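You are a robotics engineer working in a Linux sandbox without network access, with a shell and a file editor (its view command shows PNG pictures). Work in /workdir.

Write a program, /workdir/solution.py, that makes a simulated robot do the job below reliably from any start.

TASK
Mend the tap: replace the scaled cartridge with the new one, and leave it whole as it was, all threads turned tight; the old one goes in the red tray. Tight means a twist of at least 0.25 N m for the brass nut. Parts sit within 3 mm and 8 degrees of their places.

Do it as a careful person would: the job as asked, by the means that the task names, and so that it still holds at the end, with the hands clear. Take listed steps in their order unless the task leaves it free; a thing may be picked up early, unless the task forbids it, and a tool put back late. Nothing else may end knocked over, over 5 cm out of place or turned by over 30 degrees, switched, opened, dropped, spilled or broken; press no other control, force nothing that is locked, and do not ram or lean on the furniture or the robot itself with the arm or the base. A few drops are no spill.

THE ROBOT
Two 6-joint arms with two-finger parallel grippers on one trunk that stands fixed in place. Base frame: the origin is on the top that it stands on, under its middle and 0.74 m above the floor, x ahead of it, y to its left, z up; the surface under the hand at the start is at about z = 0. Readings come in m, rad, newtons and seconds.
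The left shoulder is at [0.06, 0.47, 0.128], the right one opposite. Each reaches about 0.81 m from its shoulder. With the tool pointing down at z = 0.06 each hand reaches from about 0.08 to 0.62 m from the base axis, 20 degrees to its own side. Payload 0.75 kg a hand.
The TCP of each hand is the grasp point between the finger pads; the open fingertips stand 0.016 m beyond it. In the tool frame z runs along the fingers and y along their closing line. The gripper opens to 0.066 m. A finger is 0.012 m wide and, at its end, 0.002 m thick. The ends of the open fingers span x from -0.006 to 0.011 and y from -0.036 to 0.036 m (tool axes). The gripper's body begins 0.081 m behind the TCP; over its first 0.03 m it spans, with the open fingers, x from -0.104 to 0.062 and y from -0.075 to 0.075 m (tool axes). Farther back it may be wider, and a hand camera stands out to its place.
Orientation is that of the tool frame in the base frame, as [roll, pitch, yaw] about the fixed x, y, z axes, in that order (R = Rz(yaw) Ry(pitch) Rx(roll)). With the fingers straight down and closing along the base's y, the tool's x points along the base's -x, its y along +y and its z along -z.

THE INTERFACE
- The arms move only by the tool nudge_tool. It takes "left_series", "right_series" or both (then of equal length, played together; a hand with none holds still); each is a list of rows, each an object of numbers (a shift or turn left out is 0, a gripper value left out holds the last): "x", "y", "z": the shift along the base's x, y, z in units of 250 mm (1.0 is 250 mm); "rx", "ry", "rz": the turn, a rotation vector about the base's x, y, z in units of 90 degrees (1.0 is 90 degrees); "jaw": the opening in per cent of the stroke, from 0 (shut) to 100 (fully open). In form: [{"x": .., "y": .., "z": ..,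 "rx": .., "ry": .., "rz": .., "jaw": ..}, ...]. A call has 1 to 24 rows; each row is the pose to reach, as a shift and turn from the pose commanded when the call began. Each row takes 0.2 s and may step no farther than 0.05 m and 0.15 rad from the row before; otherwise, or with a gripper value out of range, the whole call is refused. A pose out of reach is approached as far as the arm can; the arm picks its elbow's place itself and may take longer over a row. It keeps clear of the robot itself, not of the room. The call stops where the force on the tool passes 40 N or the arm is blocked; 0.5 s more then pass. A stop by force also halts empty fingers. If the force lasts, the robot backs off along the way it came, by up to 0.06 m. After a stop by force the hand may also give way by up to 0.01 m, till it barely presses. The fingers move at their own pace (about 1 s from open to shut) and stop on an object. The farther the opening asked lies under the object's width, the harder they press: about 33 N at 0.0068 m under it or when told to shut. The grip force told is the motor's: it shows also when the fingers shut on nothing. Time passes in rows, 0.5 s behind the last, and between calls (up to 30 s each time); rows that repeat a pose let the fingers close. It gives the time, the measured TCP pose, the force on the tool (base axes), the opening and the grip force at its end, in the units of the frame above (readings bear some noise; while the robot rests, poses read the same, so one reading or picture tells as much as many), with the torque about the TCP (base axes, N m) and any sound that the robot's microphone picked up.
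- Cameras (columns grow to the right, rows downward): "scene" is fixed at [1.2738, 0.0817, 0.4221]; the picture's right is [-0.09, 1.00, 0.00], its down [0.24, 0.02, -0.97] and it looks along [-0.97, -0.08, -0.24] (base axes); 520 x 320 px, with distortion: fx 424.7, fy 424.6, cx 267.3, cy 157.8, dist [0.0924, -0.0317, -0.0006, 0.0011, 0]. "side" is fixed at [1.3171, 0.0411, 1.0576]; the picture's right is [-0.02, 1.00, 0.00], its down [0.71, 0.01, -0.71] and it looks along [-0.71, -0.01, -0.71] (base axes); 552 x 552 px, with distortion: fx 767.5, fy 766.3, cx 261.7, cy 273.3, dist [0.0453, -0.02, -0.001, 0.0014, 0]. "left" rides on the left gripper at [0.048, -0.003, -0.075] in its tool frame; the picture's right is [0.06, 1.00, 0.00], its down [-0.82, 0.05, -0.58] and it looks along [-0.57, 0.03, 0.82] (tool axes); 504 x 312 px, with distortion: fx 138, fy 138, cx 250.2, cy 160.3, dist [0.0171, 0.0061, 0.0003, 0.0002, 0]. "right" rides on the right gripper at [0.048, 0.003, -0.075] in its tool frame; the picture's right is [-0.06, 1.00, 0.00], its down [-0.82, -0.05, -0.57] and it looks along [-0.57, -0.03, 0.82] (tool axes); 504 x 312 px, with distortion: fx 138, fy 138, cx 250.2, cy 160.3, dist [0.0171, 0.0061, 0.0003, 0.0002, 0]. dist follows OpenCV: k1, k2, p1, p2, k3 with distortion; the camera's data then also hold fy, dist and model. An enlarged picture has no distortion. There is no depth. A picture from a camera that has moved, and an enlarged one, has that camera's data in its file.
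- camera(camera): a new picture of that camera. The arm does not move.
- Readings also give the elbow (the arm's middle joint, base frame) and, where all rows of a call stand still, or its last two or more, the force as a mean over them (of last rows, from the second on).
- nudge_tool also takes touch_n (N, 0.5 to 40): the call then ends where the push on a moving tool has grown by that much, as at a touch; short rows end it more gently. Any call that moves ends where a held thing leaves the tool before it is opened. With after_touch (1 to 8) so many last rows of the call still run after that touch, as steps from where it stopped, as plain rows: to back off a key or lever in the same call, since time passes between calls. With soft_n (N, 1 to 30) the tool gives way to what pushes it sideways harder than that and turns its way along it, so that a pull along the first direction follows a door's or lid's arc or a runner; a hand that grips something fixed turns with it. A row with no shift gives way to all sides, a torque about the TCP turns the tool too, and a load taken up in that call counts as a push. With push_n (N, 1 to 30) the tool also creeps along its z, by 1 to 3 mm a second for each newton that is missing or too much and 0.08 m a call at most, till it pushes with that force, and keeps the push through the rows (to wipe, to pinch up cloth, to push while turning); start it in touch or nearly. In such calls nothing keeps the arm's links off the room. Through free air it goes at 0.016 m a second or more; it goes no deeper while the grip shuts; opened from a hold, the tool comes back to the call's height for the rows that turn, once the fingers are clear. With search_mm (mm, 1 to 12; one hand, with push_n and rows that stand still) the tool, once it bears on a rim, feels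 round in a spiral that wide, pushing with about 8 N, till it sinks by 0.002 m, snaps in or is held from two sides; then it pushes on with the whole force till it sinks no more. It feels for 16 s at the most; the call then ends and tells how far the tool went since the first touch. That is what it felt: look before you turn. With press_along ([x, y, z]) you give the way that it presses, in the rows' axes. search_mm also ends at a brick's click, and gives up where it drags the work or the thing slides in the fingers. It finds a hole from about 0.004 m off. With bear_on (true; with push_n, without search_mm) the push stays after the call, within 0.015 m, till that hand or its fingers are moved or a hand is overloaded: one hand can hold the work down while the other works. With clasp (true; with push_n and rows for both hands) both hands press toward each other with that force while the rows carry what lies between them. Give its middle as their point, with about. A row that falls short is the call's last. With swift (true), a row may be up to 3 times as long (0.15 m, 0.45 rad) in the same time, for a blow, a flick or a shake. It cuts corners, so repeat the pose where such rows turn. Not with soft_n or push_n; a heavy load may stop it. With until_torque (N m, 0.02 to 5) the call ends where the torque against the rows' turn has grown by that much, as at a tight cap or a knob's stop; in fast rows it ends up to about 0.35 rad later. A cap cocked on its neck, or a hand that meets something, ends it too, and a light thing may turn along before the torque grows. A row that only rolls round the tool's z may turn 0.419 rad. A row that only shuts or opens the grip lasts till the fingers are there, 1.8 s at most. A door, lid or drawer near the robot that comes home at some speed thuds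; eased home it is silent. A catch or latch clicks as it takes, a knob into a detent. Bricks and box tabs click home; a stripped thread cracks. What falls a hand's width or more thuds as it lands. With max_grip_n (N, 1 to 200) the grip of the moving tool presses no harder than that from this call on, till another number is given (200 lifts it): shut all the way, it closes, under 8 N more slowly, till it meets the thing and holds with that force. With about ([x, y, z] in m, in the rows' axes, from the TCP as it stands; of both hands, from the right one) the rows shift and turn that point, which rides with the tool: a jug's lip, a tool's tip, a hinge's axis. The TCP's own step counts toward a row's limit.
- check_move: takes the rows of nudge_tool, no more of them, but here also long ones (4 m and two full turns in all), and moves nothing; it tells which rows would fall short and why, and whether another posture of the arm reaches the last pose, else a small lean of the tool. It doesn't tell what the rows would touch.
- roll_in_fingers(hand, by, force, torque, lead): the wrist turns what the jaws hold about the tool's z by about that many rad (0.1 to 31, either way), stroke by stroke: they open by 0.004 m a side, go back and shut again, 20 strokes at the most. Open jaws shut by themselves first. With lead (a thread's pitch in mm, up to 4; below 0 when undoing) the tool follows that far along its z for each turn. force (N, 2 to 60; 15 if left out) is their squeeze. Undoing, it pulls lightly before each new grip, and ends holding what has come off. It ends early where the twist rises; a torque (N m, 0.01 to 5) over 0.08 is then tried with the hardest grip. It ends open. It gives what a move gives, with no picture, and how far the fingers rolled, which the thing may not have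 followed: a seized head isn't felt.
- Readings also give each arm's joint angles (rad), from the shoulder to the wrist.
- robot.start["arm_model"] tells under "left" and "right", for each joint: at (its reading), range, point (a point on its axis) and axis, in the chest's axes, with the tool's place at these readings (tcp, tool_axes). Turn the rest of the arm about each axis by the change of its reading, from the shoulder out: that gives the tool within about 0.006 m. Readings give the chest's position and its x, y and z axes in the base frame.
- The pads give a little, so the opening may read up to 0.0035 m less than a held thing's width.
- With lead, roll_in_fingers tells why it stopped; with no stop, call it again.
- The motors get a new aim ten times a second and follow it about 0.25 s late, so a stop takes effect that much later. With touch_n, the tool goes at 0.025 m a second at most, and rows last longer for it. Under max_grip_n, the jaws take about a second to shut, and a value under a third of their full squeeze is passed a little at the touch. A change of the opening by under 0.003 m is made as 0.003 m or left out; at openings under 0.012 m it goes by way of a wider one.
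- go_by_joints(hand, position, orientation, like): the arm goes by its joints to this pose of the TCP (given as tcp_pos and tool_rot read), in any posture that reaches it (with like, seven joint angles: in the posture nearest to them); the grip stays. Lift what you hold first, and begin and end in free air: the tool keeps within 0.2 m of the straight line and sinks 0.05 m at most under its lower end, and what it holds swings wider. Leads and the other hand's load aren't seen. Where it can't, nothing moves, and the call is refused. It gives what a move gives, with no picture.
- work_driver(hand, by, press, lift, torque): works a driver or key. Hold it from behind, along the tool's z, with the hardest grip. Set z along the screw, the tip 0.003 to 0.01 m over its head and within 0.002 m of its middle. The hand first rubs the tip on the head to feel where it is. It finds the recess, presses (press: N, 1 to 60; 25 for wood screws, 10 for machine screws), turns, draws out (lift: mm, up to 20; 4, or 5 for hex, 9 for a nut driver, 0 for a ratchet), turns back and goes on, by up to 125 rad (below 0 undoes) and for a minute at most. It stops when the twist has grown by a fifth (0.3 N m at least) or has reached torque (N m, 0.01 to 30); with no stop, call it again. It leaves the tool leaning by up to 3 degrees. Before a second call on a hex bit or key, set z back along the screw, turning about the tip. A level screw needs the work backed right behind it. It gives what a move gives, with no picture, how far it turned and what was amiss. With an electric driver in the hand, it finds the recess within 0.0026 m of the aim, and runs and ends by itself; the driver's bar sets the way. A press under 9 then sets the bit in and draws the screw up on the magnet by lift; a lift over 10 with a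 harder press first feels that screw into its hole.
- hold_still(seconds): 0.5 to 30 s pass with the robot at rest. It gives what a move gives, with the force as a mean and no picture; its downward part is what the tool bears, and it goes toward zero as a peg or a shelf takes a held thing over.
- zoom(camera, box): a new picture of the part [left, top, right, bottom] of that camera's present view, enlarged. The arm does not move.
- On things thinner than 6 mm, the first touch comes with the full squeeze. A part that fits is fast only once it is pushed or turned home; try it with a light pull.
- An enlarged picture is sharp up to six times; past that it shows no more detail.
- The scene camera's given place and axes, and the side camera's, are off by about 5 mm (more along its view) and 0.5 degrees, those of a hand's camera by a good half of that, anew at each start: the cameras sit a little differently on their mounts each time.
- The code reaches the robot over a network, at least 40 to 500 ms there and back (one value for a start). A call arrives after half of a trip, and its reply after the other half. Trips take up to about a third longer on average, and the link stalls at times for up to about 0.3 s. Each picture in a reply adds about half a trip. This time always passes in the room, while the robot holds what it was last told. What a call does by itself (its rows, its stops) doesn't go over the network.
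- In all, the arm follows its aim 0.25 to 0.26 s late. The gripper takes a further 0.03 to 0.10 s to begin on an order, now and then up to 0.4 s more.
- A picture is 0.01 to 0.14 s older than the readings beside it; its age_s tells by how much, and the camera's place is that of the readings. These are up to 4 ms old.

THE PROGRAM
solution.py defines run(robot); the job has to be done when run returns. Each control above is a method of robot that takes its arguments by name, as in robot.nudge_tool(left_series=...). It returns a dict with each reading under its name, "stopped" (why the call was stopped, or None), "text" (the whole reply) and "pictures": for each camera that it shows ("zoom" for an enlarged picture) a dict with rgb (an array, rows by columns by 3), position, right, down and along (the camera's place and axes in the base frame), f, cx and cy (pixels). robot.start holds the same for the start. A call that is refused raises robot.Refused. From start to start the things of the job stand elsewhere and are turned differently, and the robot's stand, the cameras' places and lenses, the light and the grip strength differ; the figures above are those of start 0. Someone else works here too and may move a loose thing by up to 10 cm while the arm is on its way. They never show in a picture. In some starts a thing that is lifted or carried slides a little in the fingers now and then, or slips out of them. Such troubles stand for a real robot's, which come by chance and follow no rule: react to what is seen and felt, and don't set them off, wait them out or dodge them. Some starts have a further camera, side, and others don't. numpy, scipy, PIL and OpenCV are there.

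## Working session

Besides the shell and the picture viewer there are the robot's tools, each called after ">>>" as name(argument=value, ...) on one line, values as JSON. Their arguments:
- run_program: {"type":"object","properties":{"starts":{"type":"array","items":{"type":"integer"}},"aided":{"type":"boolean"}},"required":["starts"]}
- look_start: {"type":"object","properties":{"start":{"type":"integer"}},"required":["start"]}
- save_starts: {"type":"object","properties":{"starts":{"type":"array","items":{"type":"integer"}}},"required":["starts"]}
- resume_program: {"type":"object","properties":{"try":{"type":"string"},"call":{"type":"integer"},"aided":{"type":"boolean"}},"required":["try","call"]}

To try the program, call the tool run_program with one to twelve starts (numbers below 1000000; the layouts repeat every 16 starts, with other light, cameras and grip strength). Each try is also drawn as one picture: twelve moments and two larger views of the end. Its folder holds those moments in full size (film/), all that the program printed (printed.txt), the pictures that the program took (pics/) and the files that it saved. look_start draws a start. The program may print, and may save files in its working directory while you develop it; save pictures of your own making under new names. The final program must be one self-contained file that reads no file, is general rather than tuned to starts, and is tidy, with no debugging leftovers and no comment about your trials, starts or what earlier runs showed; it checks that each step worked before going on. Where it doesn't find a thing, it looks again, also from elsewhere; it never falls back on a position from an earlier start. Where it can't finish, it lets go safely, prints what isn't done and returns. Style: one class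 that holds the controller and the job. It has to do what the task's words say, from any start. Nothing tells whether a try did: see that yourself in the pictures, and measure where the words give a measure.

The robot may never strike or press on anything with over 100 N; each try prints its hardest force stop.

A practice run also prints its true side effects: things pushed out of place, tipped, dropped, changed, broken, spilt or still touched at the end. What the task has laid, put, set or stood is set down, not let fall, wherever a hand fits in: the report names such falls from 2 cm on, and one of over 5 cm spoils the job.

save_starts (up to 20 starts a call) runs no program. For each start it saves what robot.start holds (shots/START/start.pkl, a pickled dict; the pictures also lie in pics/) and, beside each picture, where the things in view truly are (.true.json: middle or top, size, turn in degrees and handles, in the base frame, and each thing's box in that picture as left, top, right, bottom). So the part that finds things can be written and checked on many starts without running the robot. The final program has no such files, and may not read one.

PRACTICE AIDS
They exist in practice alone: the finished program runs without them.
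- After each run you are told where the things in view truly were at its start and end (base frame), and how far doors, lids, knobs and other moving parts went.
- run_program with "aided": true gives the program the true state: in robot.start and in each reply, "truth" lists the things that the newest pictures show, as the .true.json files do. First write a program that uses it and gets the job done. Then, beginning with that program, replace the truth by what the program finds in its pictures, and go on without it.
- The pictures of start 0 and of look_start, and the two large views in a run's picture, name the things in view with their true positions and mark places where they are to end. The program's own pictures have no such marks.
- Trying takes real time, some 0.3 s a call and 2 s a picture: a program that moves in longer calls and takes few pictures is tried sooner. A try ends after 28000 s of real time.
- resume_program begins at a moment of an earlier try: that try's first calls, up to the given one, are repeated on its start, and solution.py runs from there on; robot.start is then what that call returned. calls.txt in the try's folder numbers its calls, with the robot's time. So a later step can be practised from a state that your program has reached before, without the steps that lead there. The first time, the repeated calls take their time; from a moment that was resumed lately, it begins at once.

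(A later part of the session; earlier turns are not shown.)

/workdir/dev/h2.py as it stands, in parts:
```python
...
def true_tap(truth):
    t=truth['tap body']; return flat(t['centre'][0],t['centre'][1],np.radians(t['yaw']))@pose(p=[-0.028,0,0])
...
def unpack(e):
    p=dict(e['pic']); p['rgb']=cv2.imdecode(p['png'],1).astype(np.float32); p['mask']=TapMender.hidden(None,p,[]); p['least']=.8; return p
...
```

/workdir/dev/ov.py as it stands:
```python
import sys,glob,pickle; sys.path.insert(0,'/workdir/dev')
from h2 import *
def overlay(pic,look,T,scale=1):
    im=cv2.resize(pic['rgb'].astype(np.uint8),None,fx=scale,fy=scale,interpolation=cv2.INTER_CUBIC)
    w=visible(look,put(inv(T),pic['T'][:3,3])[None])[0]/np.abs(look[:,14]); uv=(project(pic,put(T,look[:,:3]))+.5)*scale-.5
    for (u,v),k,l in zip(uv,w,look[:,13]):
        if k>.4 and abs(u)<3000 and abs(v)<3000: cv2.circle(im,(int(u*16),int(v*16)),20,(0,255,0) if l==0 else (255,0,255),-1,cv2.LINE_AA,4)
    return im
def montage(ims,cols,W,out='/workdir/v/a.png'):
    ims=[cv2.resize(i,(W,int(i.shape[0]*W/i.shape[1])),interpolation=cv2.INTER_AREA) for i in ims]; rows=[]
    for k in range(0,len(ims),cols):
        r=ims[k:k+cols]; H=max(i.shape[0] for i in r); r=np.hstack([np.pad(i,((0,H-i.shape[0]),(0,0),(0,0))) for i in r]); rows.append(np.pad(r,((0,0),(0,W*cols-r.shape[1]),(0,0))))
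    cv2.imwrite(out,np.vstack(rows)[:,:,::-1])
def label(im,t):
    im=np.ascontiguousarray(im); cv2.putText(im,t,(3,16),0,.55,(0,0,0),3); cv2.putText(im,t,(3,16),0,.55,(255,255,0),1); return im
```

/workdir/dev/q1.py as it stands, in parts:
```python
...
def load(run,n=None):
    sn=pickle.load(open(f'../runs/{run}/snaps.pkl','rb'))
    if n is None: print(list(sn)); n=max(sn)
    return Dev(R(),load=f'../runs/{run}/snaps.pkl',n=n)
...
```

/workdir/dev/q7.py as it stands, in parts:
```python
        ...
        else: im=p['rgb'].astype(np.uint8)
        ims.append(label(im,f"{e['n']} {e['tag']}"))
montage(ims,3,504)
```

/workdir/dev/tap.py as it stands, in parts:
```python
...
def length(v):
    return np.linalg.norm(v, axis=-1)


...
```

>>> run_program(starts=[173,176,185,182,186,187,188,189,190,191,197,198], aided=true)

```text
start 173: the program ran to its end; ended at 869 s after 552 calls; force stops 0; side effects: none; picture: runs/040_start173/film.png
truly, at the start (base frame, m): new cartridge middle [0.344, 0.043, 0.039], turned -31.0 degrees; cover dome middle [0.453, -0.092, 0.104], turned 135.0 degrees; tap lever middle [0.427, -0.066, 0.14], turned 135.0 degrees; red tray top [0.559, -0.233, 0.012], turned 135.0 degrees; tap leaflet middle [0.298, -0.248, 0.133], turned 135.0 degrees; tap body middle [0.433, -0.072, 0.054], turned 135.0 degrees; blue work mat middle [0.445, -0.078, 0.004], turned 135.0 degrees; red tray middle [0.559, -0.233, 0.018], turned 135.0 degrees
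truly, at the end (base frame, m): new cartridge middle [0.452, -0.094, 0.105], turned -45.0 degrees; cover dome middle [0.452, -0.094, 0.104], turned 134.0 degrees; tap lever middle [0.427, -0.068, 0.14], turned 133.0 degrees; scaled cartridge middle [0.553, -0.24, 0.043], turned 103.0 degrees; red tray top [0.559, -0.233, 0.012], turned 135.0 degrees; tap leaflet middle [0.298, -0.248, 0.133], turned 135.0 degrees; charcoal towel middle [0.089, -0.709, 0.408], its own corners [[0.239, -0.838, 0.268], [-0.034, -0.573, 0.265], [-0.055, -0.581, 0.271], [0.202, -0.849, 0.265]], 9% lying open; yellow t-shirt middle [0.348, -0.652, 0.036], its own corners (two of the hem, then the upper outer ends) [[0.398, -0.581, 0.006], [0.357, -0.649, 0.005], [0.244, -0.616, 0.005], [0.441, -0.664, 0.005]], the middle of its top edge [0.265, -0.696, 0.006], 20% lying open; washing tub middle [0.342, -0.645, 0.043], turned 135.0 degrees; tap body middle [0.433, -0.074, 0.054], turned 134.0 degrees; red tray middle [0.559, -0.233, 0.018], turned 135.0 degrees
dropped nut
dropped old cartridge
dropped lever
the lever slipped out of the fingers
The tap is mended.
[552 869s] end; cpu 99 s

start 176: the program ran to its end; ended at 1310 s after 612 calls; force stops 0; side effects: none; picture: runs/040_start176/film.png
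truly, at the start (base frame, m): new cartridge middle [0.331, 0.107, 0.039], turned 154.0 degrees; cover dome middle [0.453, -0.092, 0.104], turned 135.0 degrees; tap lever middle [0.427, -0.066, 0.14], turned 135.0 degrees; red tray top [0.559, -0.233, 0.012], turned 135.0 degrees; tap leaflet middle [0.196, -0.208, 0.133], turned 148.0 degrees; tap body middle [0.433, -0.072, 0.054], turned 135.0 degrees; blue work mat middle [0.445, -0.078, 0.004], turned 135.0 degrees; red tray middle [0.559, -0.233, 0.018], turned 135.0 degrees
truly, at the end (base frame, m): new cartridge middle [0.452, -0.092, 0.105], turned 133.0 degrees; cover dome middle [0.452, -0.092, 0.104], turned 141.0 degrees; tap lever middle [0.426, -0.067, 0.14], turned 136.0 degrees; scaled cartridge middle [0.562, -0.229, 0.043], turned 134.0 degrees; red tray top [0.558, -0.234, 0.012], turned 135.0 degrees; tap leaflet middle [0.196, -0.208, 0.133], turned 148.0 degrees; charcoal towel middle [0.089, -0.709, 0.408], its own corners [[0.239, -0.838, 0.268], [-0.034, -0.573, 0.265], [-0.056, -0.581, 0.271], [0.202, -0.849, 0.265]], 9% lying open; yellow t-shirt middle [0.348, -0.652, 0.036], its own corners (two of the hem, then the upper outer ends) [[0.398, -0.581, 0.006], [0.357, -0.649, 0.005], [0.244, -0.616, 0.005], [0.441, -0.664, 0.005]], the middle of its top edge [0.265, -0.696, 0.006], 20% lying open; washing tub middle [0.342, -0.645, 0.043], turned 135.0 degrees; tap body middle [0.433, -0.072, 0.054], turned 135.0 degrees; red tray middle [0.558, -0.234, 0.018], turned 135.0 degrees
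dropped dome
dropped old cartridge
dropped nut
dropped lever
The tap is mended.
[612 1310s] end; cpu 144 s

start 185: the program ran to its end; ended at 1449 s after 816 calls; force stops 0; side effects: none; picture: runs/040_start185/film.png
truly, at the start (base frame, m): new cartridge middle [0.491, 0.108, 0.017], turned 127.0 degrees; cover dome middle [0.453, -0.092, 0.104], turned 135.0 degrees; tap lever middle [0.427, -0.066, 0.14], turned 135.0 degrees; red tray top [0.559, -0.233, 0.012], turned 135.0 degrees; tap leaflet middle [0.186, -0.24, 0.133], turned 130.0 degrees; tap body middle [0.433, -0.072, 0.054], turned 135.0 degrees; blue work mat middle [0.445, -0.078, 0.004], turned 135.0 degrees; red tray middle [0.559, -0.233, 0.018], turned 135.0 degrees
truly, at the end (base frame, m): new cartridge middle [0.453, -0.092, 0.105], turned 136.0 degrees; cover dome middle [0.454, -0.093, 0.104], turned 104.0 degrees; brass nut middle [0.453, -0.092, 0.102], turned 106.0 degrees; tap lever middle [0.428, -0.066, 0.14], turned 134.0 degrees; scaled cartridge middle [0.562, -0.23, 0.043], turned 134.0 degrees; red tray top [0.559, -0.233, 0.012], turned 135.0 degrees; tap leaflet middle [0.186, -0.24, 0.133], turned 130.0 degrees; yellow t-shirt middle [0.348, -0.652, 0.036], its own corners (two of the hem, then the upper outer ends) [[0.398, -0.581, 0.006], [0.357, -0.649, 0.005], [0.244, -0.616, 0.005], [0.441, -0.664, 0.005]], the middle of its top edge [0.265, -0.696, 0.006], 20% lying open; tap body middle [0.433, -0.072, 0.054], turned 135.0 degrees; washing tub middle [0.342, -0.645, 0.043], turned 135.0 degrees; red tray middle [0.559, -0.233, 0.018], turned 135.0 degrees
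the new cartridge is to be taken another way
dropped lever
the lever is to be taken another way
dropped nut
dropped old cartridge
dropped new cartridge
the new cartridge sits too high
dropped dome
dropped lever
The tap is mended.
[816 1449s] end; cpu 155 s

start 182: the program ran to its end; ended at 1019 s after 571 calls; force stops 0; side effects: none; picture: runs/040_start182/film.png
truly, at the start (base frame, m): new cartridge middle [0.426, 0.055, 0.039], turned 103.0 degrees; cover dome middle [0.262, -0.099, 0.104], turned 45.0 degrees; tap lever middle [0.287, -0.073, 0.14], turned 45.0 degrees; red tray top [0.12, -0.205, 0.012], turned 45.0 degrees; tap body middle [0.281, -0.079, 0.054], turned 45.0 degrees; red tray middle [0.12, -0.205, 0.018], turned 45.0 degrees; blue work mat middle [0.276, -0.092, 0.004], turned 45.0 degrees; folded t-shirt middle [0.361, 0.675, 0.036], turned 46.0 degrees; folded t-shirt middle [0.365, 0.667, 0.015], turned 44.0 degrees; pile board middle [0.366, 0.666, 0.003], turned 45.0 degrees; tap leaflet middle [0.21, 0.204, 0.133], turned 36.0 degrees
truly, at the end (base frame, m): new cartridge middle [0.262, -0.099, 0.105], turned -135.0 degrees; cover dome middle [0.263, -0.098, 0.104], turned 12.0 degrees; tap lever middle [0.287, -0.072, 0.14], turned 46.0 degrees; scaled cartridge middle [0.119, -0.204, 0.043], turned 76.0 degrees; red tray top [0.12, -0.205, 0.012], turned 45.0 degrees; tap leaflet middle [0.21, 0.204, 0.133], turned 36.0 degrees; red tray middle [0.12, -0.205, 0.018], turned 45.0 degrees; tap body middle [0.282, -0.078, 0.054], turned 45.0 degrees; blue work mat middle [0.276, -0.091, 0.004], turned 45.0 degrees; folded t-shirt middle [0.361, 0.675, 0.036], turned 46.0 degrees
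the dome slipped out of the fingers
dropped old cartridge
the new cartridge is to be taken another way
the new cartridge sits too high
dropped dome
dropped lever
The tap is mended.
[571 1019s] end; cpu 88 s

start 186: the program ran to its end; ended at 1552 s after 873 calls; force stops 0; side effects: none; picture: runs/040_start186/film.png
truly, at the start (base frame, m): new cartridge middle [0.331, 0.025, 0.039], turned -37.0 degrees; cover dome middle [0.453, -0.092, 0.104], turned 135.0 degrees; tap lever middle [0.427, -0.066, 0.14], turned 135.0 degrees; red tray top [0.559, -0.233, 0.012], turned 135.0 degrees; tap leaflet middle [0.206, -0.248, 0.133], turned 131.0 degrees; tap body middle [0.433, -0.072, 0.054], turned 135.0 degrees; blue work mat middle [0.445, -0.078, 0.004], turned 135.0 degrees; red tray middle [0.559, -0.233, 0.018], turned 135.0 degrees
truly, at the end (base frame, m): new cartridge middle [0.453, -0.097, 0.105], turned -46.0 degrees; cover dome middle [0.453, -0.097, 0.104], turned 128.0 degrees; brass nut middle [0.452, -0.097, 0.102], turned -25.0 degrees; tap lever middle [0.427, -0.071, 0.14], turned 133.0 degrees; scaled cartridge middle [0.564, -0.23, 0.039], turned 133.0 degrees; red tray top [0.427, -0.27, 0.009], turned 26.0 degrees; tap leaflet middle [0.202, -0.249, 0.133], turned 131.0 degrees; red tray middle [0.427, -0.27, 0.015], turned 26.0 degrees; yellow t-shirt middle [0.348, -0.652, 0.036], its own corners (two of the hem, then the upper outer ends) [[0.398, -0.581, 0.006], [0.357, -0.649, 0.005], [0.244, -0.616, 0.005], [0.441, -0.664, 0.005]], the middle of its top edge [0.265, -0.696, 0.006], 20% lying open; tap body middle [0.433, -0.077, 0.054], turned 134.0 degrees; washing tub middle [0.342, -0.645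, 0.043], turned 135.0 degrees
dropped new cartridge
dropped lever
the lever slipped out of the fingers
dropped dome
the dome slipped out of the fingers
the dome is to be taken another way
the old cartridge slipped out of the fingers
dropped dome
The tap is mended.
[873 1552s] end; cpu 230 s

start 187: the program ran to its end; ended at 1188 s after 626 calls; force stops 0; side effects: none; picture: runs/040_start187/film.png
truly, at the start (base frame, m): new cartridge middle [0.448, 0.07, 0.039], turned 86.0 degrees; cover dome middle [0.453, -0.092, 0.104], turned 135.0 degrees; tap lever middle [0.427, -0.066, 0.14], turned 135.0 degrees; red tray top [0.559, -0.233, 0.012], turned 135.0 degrees; tap leaflet middle [0.189, -0.217, 0.133], turned 136.0 degrees; tap body middle [0.433, -0.072, 0.054], turned 135.0 degrees; blue work mat middle [0.445, -0.078, 0.004], turned 135.0 degrees; red tray middle [0.559, -0.233, 0.018], turned 135.0 degrees
truly, at the end (base frame, m): new cartridge middle [0.453, -0.094, 0.105], turned -47.0 degrees; cover dome middle [0.452, -0.095, 0.104], turned 70.0 degrees; brass nut middle [0.452, -0.095, 0.102], turned 141.0 degrees; tap lever middle [0.428, -0.068, 0.14], turned 133.0 degrees; scaled cartridge middle [0.553, -0.242, 0.043], turned 104.0 degrees; red tray top [0.559, -0.233, 0.012], turned 135.0 degrees; tap leaflet middle [0.189, -0.217, 0.133], turned 136.0 degrees; charcoal towel middle [0.089, -0.709, 0.408], its own corners [[0.239, -0.838, 0.268], [-0.034, -0.573, 0.265], [-0.055, -0.581, 0.27], [0.202, -0.849, 0.265]], 9% lying open; yellow t-shirt middle [0.348, -0.652, 0.036], its own corners (two of the hem, then the upper outer ends) [[0.398, -0.581, 0.006], [0.357, -0.649, 0.005], [0.244,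 -0.616, 0.005], [0.441, -0.664, 0.005]], the middle of its top edge [0.265, -0.696, 0.006], 20% lying open; tap body middle [0.433, -0.074, 0.054], turned 133.0 degrees; washing tub middle [0.342, -0.645, 0.043], turned 135.0 degrees; red tray middle [0.559, -0.233, 0.018], turned 135.0 degrees
dropped new cartridge
dropped dome
the nut isn't where it was
dropped dome
dropped lever
The tap is mended.
[626 1187s] end; cpu 104 s

start 188: the program ran to its end; ended at 978 s after 610 calls; force stops 0; side effects: none; picture: runs/040_start188/film.png
truly, at the start (base frame, m): new cartridge middle [0.331, 0.147, 0.039], turned 65.0 degrees; cover dome middle [0.453, -0.092, 0.104], turned 135.0 degrees; tap lever middle [0.427, -0.066, 0.14], turned 135.0 degrees; red tray top [0.559, -0.233, 0.012], turned 135.0 degrees; tap leaflet middle [0.196, -0.211, 0.133], turned 140.0 degrees; tap body middle [0.433, -0.072, 0.054], turned 135.0 degrees; blue work mat middle [0.445, -0.078, 0.004], turned 135.0 degrees; red tray middle [0.559, -0.233, 0.018], turned 135.0 degrees
truly, at the end (base frame, m): new cartridge middle [0.452, -0.093, 0.105], turned 134.0 degrees; cover dome middle [0.452, -0.093, 0.104], turned 140.0 degrees; tap lever middle [0.426, -0.068, 0.14], turned 135.0 degrees; scaled cartridge middle [0.566, -0.227, 0.043], turned 134.0 degrees; red tray top [0.559, -0.234, 0.012], turned 135.0 degrees; tap leaflet middle [0.196, -0.211, 0.133], turned 140.0 degrees; charcoal towel middle [0.089, -0.709, 0.408], its own corners [[0.239, -0.838, 0.268], [-0.034, -0.573, 0.265], [-0.056, -0.581, 0.271], [0.202, -0.849, 0.265]], 9% lying open; yellow t-shirt middle [0.348, -0.652, 0.036], its own corners (two of the hem, then the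 upper outer ends) [[0.398, -0.581, 0.006], [0.357, -0.649, 0.005], [0.244, -0.616, 0.005], [0.441, -0.664, 0.005]], the middle of its top edge [0.265, -0.696, 0.006], 20% lying open; tap body middle [0.432, -0.073, 0.054], turned 135.0 degrees; washing tub middle [0.342, -0.645, 0.043], turned 135.0 degrees; red tray middle [0.559, -0.234, 0.018], turned 135.0 degrees
dropped lever
dropped nut
the old cartridge slipped out of the fingers
the new cartridge sits too high
dropped lever
The tap is mended.
[610 978s] end; cpu 89 s

start 189: the program ran to its end; ended at 1097 s after 621 calls; force stops 0; side effects: none; picture: runs/040_start189/film.png
truly, at the start (base frame, m): new cartridge middle [0.344, 0.043, 0.039], turned -31.0 degrees; cover dome middle [0.453, -0.092, 0.104], turned 135.0 degrees; tap lever middle [0.427, -0.066, 0.14], turned 135.0 degrees; red tray top [0.559, -0.233, 0.012], turned 135.0 degrees; tap leaflet middle [0.298, -0.248, 0.133], turned 135.0 degrees; tap body middle [0.433, -0.072, 0.054], turned 135.0 degrees; blue work mat middle [0.445, -0.078, 0.004], turned 135.0 degrees; red tray middle [0.559, -0.233, 0.018], turned 135.0 degrees
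truly, at the end (base frame, m): new cartridge middle [0.453, -0.092, 0.105], turned -44.0 degrees; cover dome middle [0.453, -0.092, 0.104], turned 78.0 degrees; tap lever middle [0.427, -0.066, 0.14], turned 134.0 degrees; scaled cartridge middle [0.553, -0.241, 0.043], turned 105.0 degrees; red tray top [0.559, -0.233, 0.012], turned 135.0 degrees; tap leaflet middle [0.298, -0.248, 0.133], turned 135.0 degrees; charcoal towel middle [0.089, -0.709, 0.408], its own corners [[0.239, -0.838, 0.268], [-0.034, -0.573, 0.265], [-0.056, -0.581, 0.271], [0.202, -0.849, 0.265]], 9% lying open; yellow t-shirt middle [0.348, -0.652, 0.036], its own corners (two of the hem, then the upper outer ends) [[0.398, -0.581, 0.006], [0.357, -0.649, 0.005], [0.244, -0.616, 0.005], [0.441, -0.664, 0.005]], the middle of its top edge [0.265, -0.696, 0.006], 20% lying open; washing tub middle [0.342, -0.645, 0.043], turned 135.0 degrees; tap body middle [0.433, -0.072, 0.054], turned 135.0 degrees; red tray middle [0.559, -0.233, 0.018], turned 135.0 degrees
dropped dome
dropped nut
dropped nut
dropped lever
The tap is mended.
[621 1097s] end; cpu 106 s

start 190: the program ran to its end; ended at 937 s after 525 calls; force stops 0; side effects: none; picture: runs/040_start190/film.png
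truly, at the start (base frame, m): new cartridge middle [0.314, 0.018, 0.039], turned -59.0 degrees; cover dome middle [0.453, -0.092, 0.104], turned 135.0 degrees; tap lever middle [0.427, -0.066, 0.14], turned 135.0 degrees; red tray top [0.559, -0.233, 0.012], turned 135.0 degrees; tap leaflet middle [0.189, -0.236, 0.133], turned 127.0 degrees; tap body middle [0.433, -0.072, 0.054], turned 135.0 degrees; blue work mat middle [0.445, -0.078, 0.004], turned 135.0 degrees; red tray middle [0.559, -0.233, 0.018], turned 135.0 degrees
truly, at the end (base frame, m): new cartridge middle [0.453, -0.091, 0.105], turned -45.0 degrees; cover dome middle [0.454, -0.091, 0.104], turned 127.0 degrees; tap lever middle [0.429, -0.065, 0.14], turned 133.0 degrees; scaled cartridge middle [0.559, -0.234, 0.043], turned 135.0 degrees; red tray top [0.559, -0.233, 0.012], turned 135.0 degrees; tap leaflet middle [0.189, -0.236, 0.133], turned 127.0 degrees; charcoal towel middle [0.089, -0.709, 0.408], its own corners [[0.239, -0.838, 0.268], [-0.034, -0.573, 0.265], [-0.056, -0.581, 0.271], [0.202, -0.849, 0.265]], 9% lying open; yellow t-shirt middle [0.348, -0.652, 0.036], its own corners (two of the hem, then the upper outer ends) [[0.398, -0.581, 0.006], [0.357, -0.649, 0.005], [0.244, -0.616, 0.005], [0.441, -0.664, 0.005]], the middle of its top edge [0.265, -0.696, 0.006], 20% lying open; tap body middle [0.434, -0.072, 0.054], turned 135.0 degrees; washing tub middle [0.342, -0.645, 0.043], turned 135.0 degrees; red tray middle [0.559, -0.233, 0.018], turned 135.0 degrees
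the nut slipped out of the fingers
dropped old cartridge
dropped nut
dropped dome
The tap is mended.
[525 937s] end; cpu 80 s

start 191: the program ran to its end; ended at 1329 s after 711 calls; force stops 0; side effects: none; picture: runs/040_start191/film.png
truly, at the start (base frame, m): new cartridge middle [0.448, 0.154, 0.017], turned -68.0 degrees; cover dome middle [0.453, -0.092, 0.104], turned 135.0 degrees; tap lever middle [0.427, -0.066, 0.14], turned 135.0 degrees; red tray top [0.559, -0.233, 0.012], turned 135.0 degrees; tap leaflet middle [0.212, -0.2, 0.133], turned 131.0 degrees; tap body middle [0.433, -0.072, 0.054], turned 135.0 degrees; blue work mat middle [0.445, -0.078, 0.004], turned 135.0 degrees; red tray middle [0.559, -0.233, 0.018], turned 135.0 degrees
truly, at the end (base frame, m): new cartridge middle [0.453, -0.092, 0.105], turned -45.0 degrees; cover dome middle [0.454, -0.092, 0.104], turned -125.0 degrees; tap lever middle [0.427, -0.067, 0.14], turned 136.0 degrees; scaled cartridge middle [0.553, -0.238, 0.043], turned 106.0 degrees; red tray top [0.559, -0.233, 0.012], turned 135.0 degrees; tap leaflet middle [0.212, -0.2, 0.133], turned 131.0 degrees; charcoal towel middle [0.089, -0.709, 0.408], its own corners [[0.239, -0.838, 0.268], [-0.034, -0.574, 0.265], [-0.056, -0.581, 0.271], [0.202, -0.849, 0.265]], 9% lying open; yellow t-shirt middle [0.348, -0.652, 0.036], its own corners (two of the hem, then the upper outer ends) [[0.398, -0.581, 0.006], [0.357, -0.649, 0.005], [0.244, -0.616, 0.005], [0.441, -0.664, 0.005]], the middle of its top edge [0.265, -0.696, 0.006], 20% lying open; washing tub middle [0.342, -0.645, 0.043], turned 135.0 degrees; tap body middle [0.433, -0.072, 0.054], turned 135.0 degrees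; red tray middle [0.559, -0.233, 0.018], turned 135.0 degrees
dropped new cartridge
dropped lever
dropped dome
dropped nut
the new cartridge sits too high
the new cartridge is to be taken another way
dropped lever
The tap is mended.
[711 1329s] end; cpu 115 s

start 197: the program ran to its end; ended at 1102 s after 562 calls; force stops 0; side effects: none; picture: runs/040_start197/film.png
truly, at the start (base frame, m): new cartridge middle [0.356, 0.052, 0.039], turned 97.0 degrees; cover dome middle [0.262, -0.099, 0.104], turned 45.0 degrees; tap lever middle [0.287, -0.073, 0.14], turned 45.0 degrees; red tray top [0.12, -0.205, 0.012], turned 45.0 degrees; folded t-shirt middle [0.361, 0.675, 0.036], turned 46.0 degrees; folded t-shirt middle [0.365, 0.667, 0.015], turned 44.0 degrees; pile board middle [0.366, 0.666, 0.003], turned 45.0 degrees; tap body middle [0.281, -0.079, 0.054], turned 45.0 degrees; red tray middle [0.12, -0.205, 0.018], turned 45.0 degrees; blue work mat middle [0.276, -0.092, 0.004], turned 45.0 degrees; tap leaflet middle [0.226, 0.195, 0.133], turned 49.0 degrees
truly, at the end (base frame, m): new cartridge middle [0.262, -0.099, 0.105], turned 45.0 degrees; cover dome middle [0.261, -0.099, 0.104], turned 51.0 degrees; tap lever middle [0.287, -0.073, 0.14], turned 46.0 degrees; scaled cartridge middle [0.124, -0.211, 0.043], turned 76.0 degrees; red tray top [0.12, -0.205, 0.012], turned 45.0 degrees; tap leaflet middle [0.226, 0.195, 0.133], turned 49.0 degrees; red tray middle [0.12, -0.205, 0.018], turned 45.0 degrees; tap body middle [0.281, -0.079, 0.054], turned 45.0 degrees; blue work mat middle [0.276, -0.092, 0.004], turned 45.0 degrees; folded t-shirt middle [0.361, 0.675, 0.036], turned 46.0 degrees
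dropped lever
dropped dome
dropped nut
dropped new cartridge
dropped lever
The tap is mended.
[562 1102s] end; cpu 98 s

start 198: the program ran to its end; ended at 1125 s after 678 calls; force stops 0; side effects: none; picture: runs/040_start198/film.png
truly, at the start (base frame, m): new cartridge middle [0.426, 0.055, 0.039], turned 103.0 degrees; cover dome middle [0.262, -0.099, 0.104], turned 45.0 degrees; tap lever middle [0.287, -0.073, 0.14], turned 45.0 degrees; red tray top [0.12, -0.205, 0.012], turned 45.0 degrees; tap body middle [0.281, -0.079, 0.054], turned 45.0 degrees; blue work mat middle [0.276, -0.092, 0.004], turned 45.0 degrees; folded t-shirt middle [0.361, 0.675, 0.036], turned 46.0 degrees; red tray middle [0.12, -0.205, 0.018], turned 45.0 degrees; folded t-shirt middle [0.365, 0.667, 0.015], turned 44.0 degrees; pile board middle [0.366, 0.666, 0.003], turned 45.0 degrees; tap leaflet middle [0.21, 0.204, 0.133], turned 36.0 degrees; drawer front middle [0.298, -0.205, -0.107], turned -45.0 degrees
truly, at the end (base frame, m): new cartridge middle [0.261, -0.1, 0.105], turned -135.0 degrees; cover dome middle [0.261, -0.1, 0.104], turned 49.0 degrees; tap lever middle [0.286, -0.075, 0.14], turned 45.0 degrees; scaled cartridge middle [0.112, -0.201, 0.043], turned 107.0 degrees; red tray top [0.12, -0.205, 0.012], turned 45.0 degrees; tap leaflet middle [0.21, 0.204, 0.133], turned 36.0 degrees; red tray middle [0.12, -0.205, 0.018], turned 45.0 degrees; tap body middle [0.28, -0.08, 0.054], turned 45.0 degrees; blue work mat middle [0.276, -0.092, 0.004], turned 45.0 degrees; folded t-shirt middle [0.361, 0.675, 0.036], turned 46.0 degrees
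the lever slipped out of the fingers
dropped nut
the old cartridge slipped out of the fingers
dropped new cartridge
the new cartridge sits too high
dropped nut
dropped nut
dropped nut
dropped lever
The tap is mended.
[678 1125s] end; cpu 126 s
```

```bash
cd /workdir/dev; grep -v "leaflet err" ../runs/040_start186/full.txt | cut -c1-165 | awk '/take_off dome/{f=1} /put_on nut/{f=0} f' | head -120
```

```text
[339 656s] ===== take_off dome
[345 672s] seen dome 0.72 rise 0.5 tilt 0/0 err [-1.  -1.9  0.5]
[350 678s] closed on dome r [  0.2   1.8 113.2] tilt [-0.  -8.5] hd -90 F [2.2, 1.3, 0.3] Mz 0.02 w 0.0552
[352 680s] hold dome [0.84, 0.85] d [ 1.1 -1.4] 0.3 tilt 1/1 err [-1.6 -1.1  0.9]
[353 685s] TEXT nudge_tool ['heard: thud']
[354 687s] DROP dome [-116   67  172]
dropped dome; trying again
[356 687s] search dome [-116   67  172]
[364 702s] suspects: truth [-159   48   28] tilt 180 rank 0 off 9 
[373 714s] examine dome 0.91 spot [-166   41   32] tilt 180/180 err [-0.1 -1.6 -0.8]
[378 735s] locate dome [0.91] [-160   48   29] tilt 180/180 err [ 0.9 -1.2  0.5]
[381 737s] locate dome [0.9] [-160   49   29] tilt 179/180 err [ 1.  -1.6  1. ]
[386 749s] closed on dome r [-160.2   52.4   38.2] tilt [ -0.2 -31.2] hd 90 F [1.9, -0.1, 0.7] Mz 0.06 w 0.0571
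[388 751s] hold dome [0.88, 0.67] d [1.2 0.7] 0.0 tilt 179/179 err [ 2.  -2.   0.3]
[393 769s] reg BAD [-0.2 -0.2  0.6] [(13, 50), (0, 0), (0, 46)]
[393 769s] find_again tray [0. 0.]
[395 769s] hold dome [0.63, 0.71, 0.76, 0.77] d [-10.2  10.1] -14.4 tilt 76/91 err [-3.   5.7 -2. ]
[399 786s] STOP nudge_tool stopped in row 12 (right hand): the held thing left the tool; the commanded pose is now th
the dome slipped out of the fingers; trying again
[402 788s] search dome [214 -45  66]
[407 798s] reg BAD [ 1.7 -0.8 -2.1] [(61, 119), (12, 57), (0, 71)]
[407 798s] find_again tray [0. 0.]
[410 805s] suspects: truth [225 -13  24] tilt 180 rank 0 off 6 
[413 812s] reg BAD [-1.2 -0.4  0.4] [(45, 88), (7, 54), (0, 51)]
[413 812s] find_again plate [0. 0.]
[413 812s] find_again tray [0. 0.]
[419 819s] examine dome 0.90 spot [230 -18  28] tilt 179/180 err [-0.8 -2.  -0.2]
[425 841s] reg BAD [0.7 0.9 0.4] [(36, 97), (0, 53), (0, 27)]
[425 841s] find_again plate [0. 0.]
[425 841s] find_again tray [0. 0.]
[426 841s] locate dome [0.83] [226 -13  25] tilt 180/180 err [-0.9  0.3  1.3]
[428 843s] reg BAD [-0.1  0.3  0.4] [(31, 62), (0, 47), (0, 28)]
[428 843s] find_again plate [0. 0.]
[428 843s] find_again tray [0. 0.]
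[429 843s] locate dome [0.8] [226 -13  25] tilt 179/180 err [-1.3  0.1  1.3]
[434 851s] closed on dome l [227.5 -17.5  34.2] tilt [-9.4 37.4] hd 105 F [0.3, 1.1, 0.3] Mz 0.04 w 0.0543
[436 853s] hold dome [0.73, 0.73] d [-0.4 -0.2] 0.4 tilt 179/180 err [-1.5  0.8  1.5]
[440 864s] hold dome [0.66, 0.66] d [0.3 0.4] -0.3 tilt 90/90 err [-1.6 -0.8  2.2]
[441 866s] let go dome tilt 90 l [210.8 -54.3  42.6] tilt [20.9 36.8] hd -120 F [-2.4, 2.7, 6.7] Mz -0.04 w 0.0543
[445 872s] search dome [215 -46  36]
[453 892s] suspects: truth [215 -49  36] tilt 90 rank 0 off 4 
[462 905s] examine dome 0.77 spot [215 -45  28] tilt 90/90 err [-1.7 -2.   1.3]
[467 927s] find_again plate [0. 0.]
[468 927s] locate dome [0.82] [215 -47  38] tilt 90/90 err [-1.3 -1.9  2.4]
the dome is to be taken another way; trying again
[472 931s] find_again plate [0. 0.]
[473 931s] locate dome [0.67] [215 -47  38] tilt 90/90 err [-1.  -1.5  1.9]
[476 934s] locate dome [0.68] [215 -47  38] tilt 90/90 err [-0.9 -1.6  1.6]
[481 941s] closed on dome r [218.7 -40.2  44.8] tilt [-12.2 -34.4] hd 53 F [0.8, 0.8, 0.6] Mz 0.01 w 0.0552
[483 943s] hold dome [0.69, 0.71] d [ 0.6 -0.3] 2.0 tilt 92/90 err [-0.8 -0.5  1.8]
[488 960s] reg BAD [ 0.2  0.1 -0.2] [(11, 40), (0, 0), (0, 31)]
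[488 960s] find_again tray [0. 0.]
[489 960s] hold dome [0.71, 0.7] d [-0.5  0.3] -0.3 tilt 0/1 err [ 2.2 -1.9 -1. ]
[490 963s] let go dome tilt 0 r [-203.   147.3   23.4] tilt [ 39.8 -22.9] hd -29 F [1.8, -0.6, 4.7] Mz 0.07 w 0.0549
[495 968s] reg BAD [-0.5  0.1  0. ] [(37, 73), (16, 64), (0, 44)]
[495 968s] reg BAD [-0.2  0.8  0.6] [(36, 71), (16, 68), (15, 34)]
[495 968s] find_again tray [0. 0.]
[496 968s] locate dome [0.8] [-196  144   16] tilt 0/0 err [ 2.  -2.1 -0.3]
[496 968s] ===== take_off nut
[501 980s] find_again tray [0. 0.]
[502 980s] seen nut 0.73 rise -0.6 tilt 1/0 err [-1.4 -2.4 -0.6]
[504 983s] reg BAD [-0.  -0.1 -0.2] [(29, 49), (48, 67), (0, 82)]
[504 983s] find_again tray [0. 0.]
[506 985s] reg BAD [ 0.3  0.5 -0.1] [(25, 60), (22, 66), (0, 32)]
[506 985s] reg BAD [0.  0.1 0. ] [(24, 61), (22, 66), (8, 58)]
[506 985s] find_again tray [0. 0.]
[510 994s] spin 5.69 r [ -0.   -0.2 115.7] tilt [ 0.2 -0.2] hd 71 F [-3.1, -2.4, -0.4] Mz -0.05 w 0.0487
[514 1000s] reg BAD [0.  0.3 0. ] [(20, 47), (16, 59), (0, 30)]
[514 1000s] reg BAD [0.  0.1 0. ] [(20, 47), (16, 59), (10, 48)]
[514 1000s] find_again tray [0. 0.]
[517 1007s] spin 5.69 r [ -0.1   0.1 115.8] tilt [ 0.1 -0.2] hd 71 F [4.3, 3.3, 3.7] Mz -0.04 w 0.049
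[521 1013s] reg BAD [-0.   0.   0.1] [(19, 46), (17, 60), (0, 32)]
[521 1013s] reg BAD [0. 0. 0.] [(19, 46), (17, 59), (15, 51)]
[521 1013s] find_again tray [0. 0.]
[524 1020s] spin 5.69 r [ -0.1   0.3 114.5] tilt [ 0.1 -0. ] hd 71 F [1.6, 1.7, 1.8] Mz -0.04 w 0.0484
[528 1027s] reg BAD [-0.2  0.1 -0. ] [(20, 50), (18, 59), (0, 30)]
[528 1027s] reg BAD [-0.  0. -0.] [(20, 50), (18, 59), (7, 42)]
[528 1027s] find_again tray [0. 0.]
[532 1035s] spin 5.70 r [ -0.2   0.1 113.4] tilt [-0.   0.2] hd 71 F [1.6, 0.8, 0.4] Mz -0.01 w 0.0487
[539 1050s] find_again tray [0. 0.]
[541 1052s] find_again tray [0. 0.]
[546 1059s] closed on nut r [ -0.8   1.2 117.6] tilt [ 0.1 -8.7] hd -90 F [-0.9, -0.5, -1.1] Mz -0.03 w 0.049
[550 1064s] hold nut [0.76, 0.77, 0.8, 0.8] d [ 1.1 11.1] -4.1 tilt 5/4 err [-1.9 -4.1  0.5]
[554 1074s] hold nut [0.82, 0.82] d [-0.  -0.4] -0.1 tilt 0/3 err [-1.  -1.   0.7]
[555 1076s] let go nut tilt 1 r [ 15.7 133.3  33.2] tilt [-0. -5.] hd -90 F [-2.2, 0.0, 10.0] Mz 0.0 w 0.049
[561 1081s] locate nut [0.85] [ 14 133  10] tilt 0/0 err [-1.2 -0.9  0.3]
[561 1081s] ===== take_off old cartridge
[566 1089s] find_again tray [0. 0.]
[567 1089s] seen old cartridge 0.57 rise -0.8 tilt 0/0 err [-0.9 -0.9 -0.8] yaw 0
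[569 1091s] find_again tray [0. 0.]
[572 1095s] closed on old cartridge r [ -0.1   0.9 136. ] tilt [ 0.  -8.5] hd -90 F [0.1, -1.0, -0.5] Mz -0.02 w 0.0078
[574 1097s] hold old cartridge [0.67, 0.67] d [0.5 1.3] -0.0 tilt 0/1 err [-0.   0.6 -1.4] yaw 0
[575 1100s] STOP nudge_tool stopped in row 7 (right hand): the held thing left the tool; the commanded pose is now the
the old cartridge slipped out of the fingers; trying again
[578 1102s] search old cartridge [-20   1 150]
[583 1111s] reg BAD [-0.3  0.7 -0.2] [(38, 94), (26, 65), (0, 81)]
[583 1111s] reg BAD [-0.1  0.1  0.1] [(38, 93), (26, 65), (5, 69)]
[583 1111s] find_again tray [0. 0.]
[586 1118s] suspects: truth [  0   1 105] tilt 0 rank 0 off 10 
[589 1125s] reg BAD [-1.1  0.3  0.6] [(46, 98), (28, 55), (0, 73)]
[589 1125s] reg BAD [-0.1  0.   0. ] [(46, 97), (28, 55), (6, 65)]
[589 1125s] find_again tray [0. 0.]
[595 1132s] examine old cartridge 0.70 spot [ 10   0 115] tilt 1/0 err [ 0.5 -0.3  0.3] yaw 2
[597 1145s] find_again tray [0. 0.]
[598 1145s] locate old cartridge [0.71] [  0   0 101] tilt 2/0 err [ 0.7  0.9 -0.2] yaw 1
[600 1148s] find_again tray [0. 0.]
[601 1148s] locate old cartridge [0.77] [  0   0 101] tilt 1/0 err [ 0.3  0.3 -0.3] yaw 2
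[605 1154s] closed on old cartridge r [ -0.1   2.4 135.1] tilt [ 0.3 -9.2] hd -89 F [1.8, 1.1, -0.2] Mz -0.01 w 0.0078
[607 1155s] hold old cartridge [0.73, 0.72] d [-0.1  0.7] -0.0 tilt 0/0 err [ 0.5  0.1 -0.9] yaw 1
[610 1162s] find_again tray [0. 0.]
[611 1162s] hold old cartridge [0.74, 0.74] d [ 0.  -0.5] -0.2 tilt 0/1 err [ 2.4  0.  -1.3] yaw 1
[612 1165s] let go old cartridge tilt 0 r [-175.    11.2   70.9] tilt [ 0.2 -8.3] hd -90 F [0.8, 0.3, 1.1] Mz 0.0 w 0.0078
[617 1171s] find_again tray [0. 0.]
[618 1171s] locate old cartridge [0.72] [-175   12   36] tilt 2/0 err [ 1.3 -0.2  0.6] yaw 1
[618 1171s] ===== put_on new cartridge
[624 1180s] locate new cartridge [0.75] [219  47  35] tilt 0/0 err [-0.1 -1.5  0. ] yaw -5
[627 1182s] locate new cartridge [0.76] [219  47  35] tilt 0/0 err [-0.6 -1.7 -0. ] yaw 2
[632 1190s] closed on new cartridge r [217.8  48.5  70.4] tilt [ 4.7 -7.1] hd -56 F [0.7, 3.0, 1.1] Mz 0.01 w 0.0078
[634 1192s] hold new cartridge [0.78, 0.78] d [-1.   1.5] -0.5 tilt 0/0 err [-0.4 -1.3 -1.3] yaw 1
[637 1199s] find_again tray [0. 0.]
```

View /workdir/runs/040_start186/film.png

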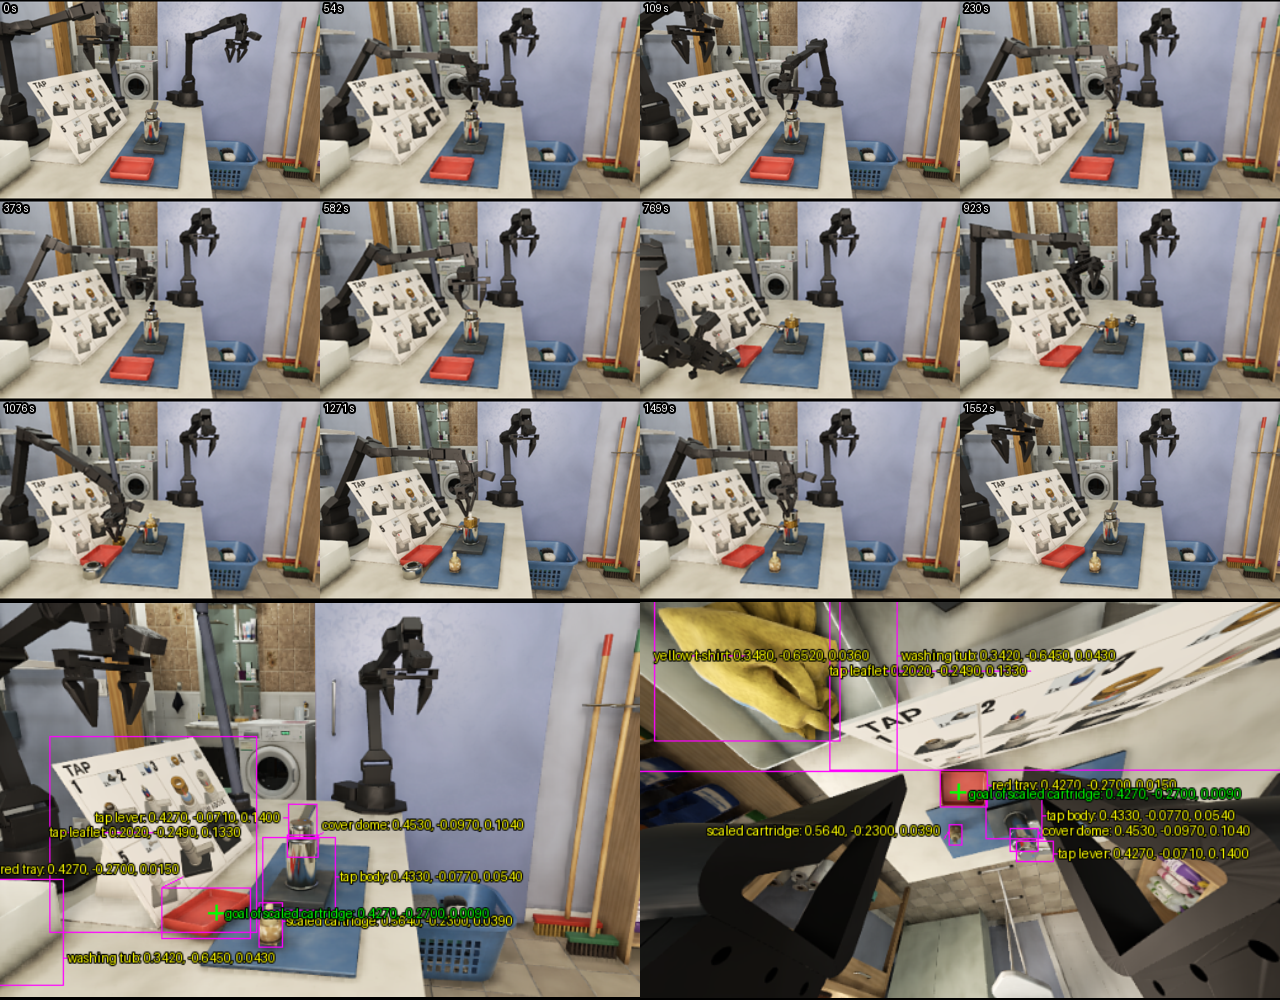

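```bash
cd /workdir/dev; export OMP_NUM_THREADS=1 OPENBLAS_NUM_THREADS=1; grep -H "find_again tray" ../runs/0[34]*/full.txt | grep -v "\[0. 0.\]" | cut -c9-100; cat > f9.py <<'E'
from ov import *
D=pickle.load(open('../runs/040_start186/data.pkl','rb'))
ims=[label(unpack(e)['rgb'].astype(np.uint8),f"{e['n']} {e['tag']}") for e in D if e['n'] in(381,388,393,394,610,617)]
montage(ims,3,440)
# all true tray moves
for f in sorted(glob.glob('../runs/0[2-4]*/data.pkl')):
    try: D=pickle.load(open(f,'rb'))
    except Exception: continue
    P=[(e['n'],e['truth']['red tray'],e['truth']['tap body']) for e in D if e.get('truth') and 'red tray' in e['truth'] and 'tap body' in e['truth']]
    if not P: continue
    a,b=P[0][1],P[-1][1]
    if length(np.subtract(a['centre'],b['centre']))>.012:
        T=true_tap({'tap body':P[0][2]}); n=[p[0] for p in P if length(np.subtract(a['centre'],p[1]['centre']))>.012][0]
        print(f.split('/')[2],n,put(inv(T),a['centre'])*1e3,put(inv(T),b['centre'])*1e3,b['yaw']-a['yaw'],b['tilt'])
E
python3 f9.py
```

```text
034_start117/full.txt:[184 371s] find_again tray [3.1 1.2]
034_start118/full.txt:[208 398s] find_again tray [-4.6  1.6]
036_start135/full.txt:[340 608s] find_again tray [0.7 2.4]
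037_start139/full.txt:[340 518s] find_again tray [0.8 3. ]
037_start146/full.txt:[306 608s] find_again tray [0.5 3.1]
037_start150/full.txt:[166 342s] find_again tray [2.6 0.6]
037_start152/full.txt:[336 529s] find_again tray [0.7 2.8]
038_start156/full.txt:[345 607s] find_again tray [-0.2  2.3]
038_start166/full.txt:[161 277s] find_again tray [1.8 0.2]
039_start178/full.txt:[422 678s] find_again tray [1.1 2.3]
039_start180/full.txt:[401 678s] find_again tray [3.1 1.4]
040_start186/full.txt:[770 1394s] find_again tray [-133.   -35.5]
040_start187/full.txt:[438 850s] find_again tray [0.2 2. ]
033_start101 741 [-174.9   24.7   18. ] [-76.7  63.6  18. ] 27.0 0
040_start186 388 [-174.9   24.7   18. ] [-107.8  144.2   15. ] -109.0 4
```

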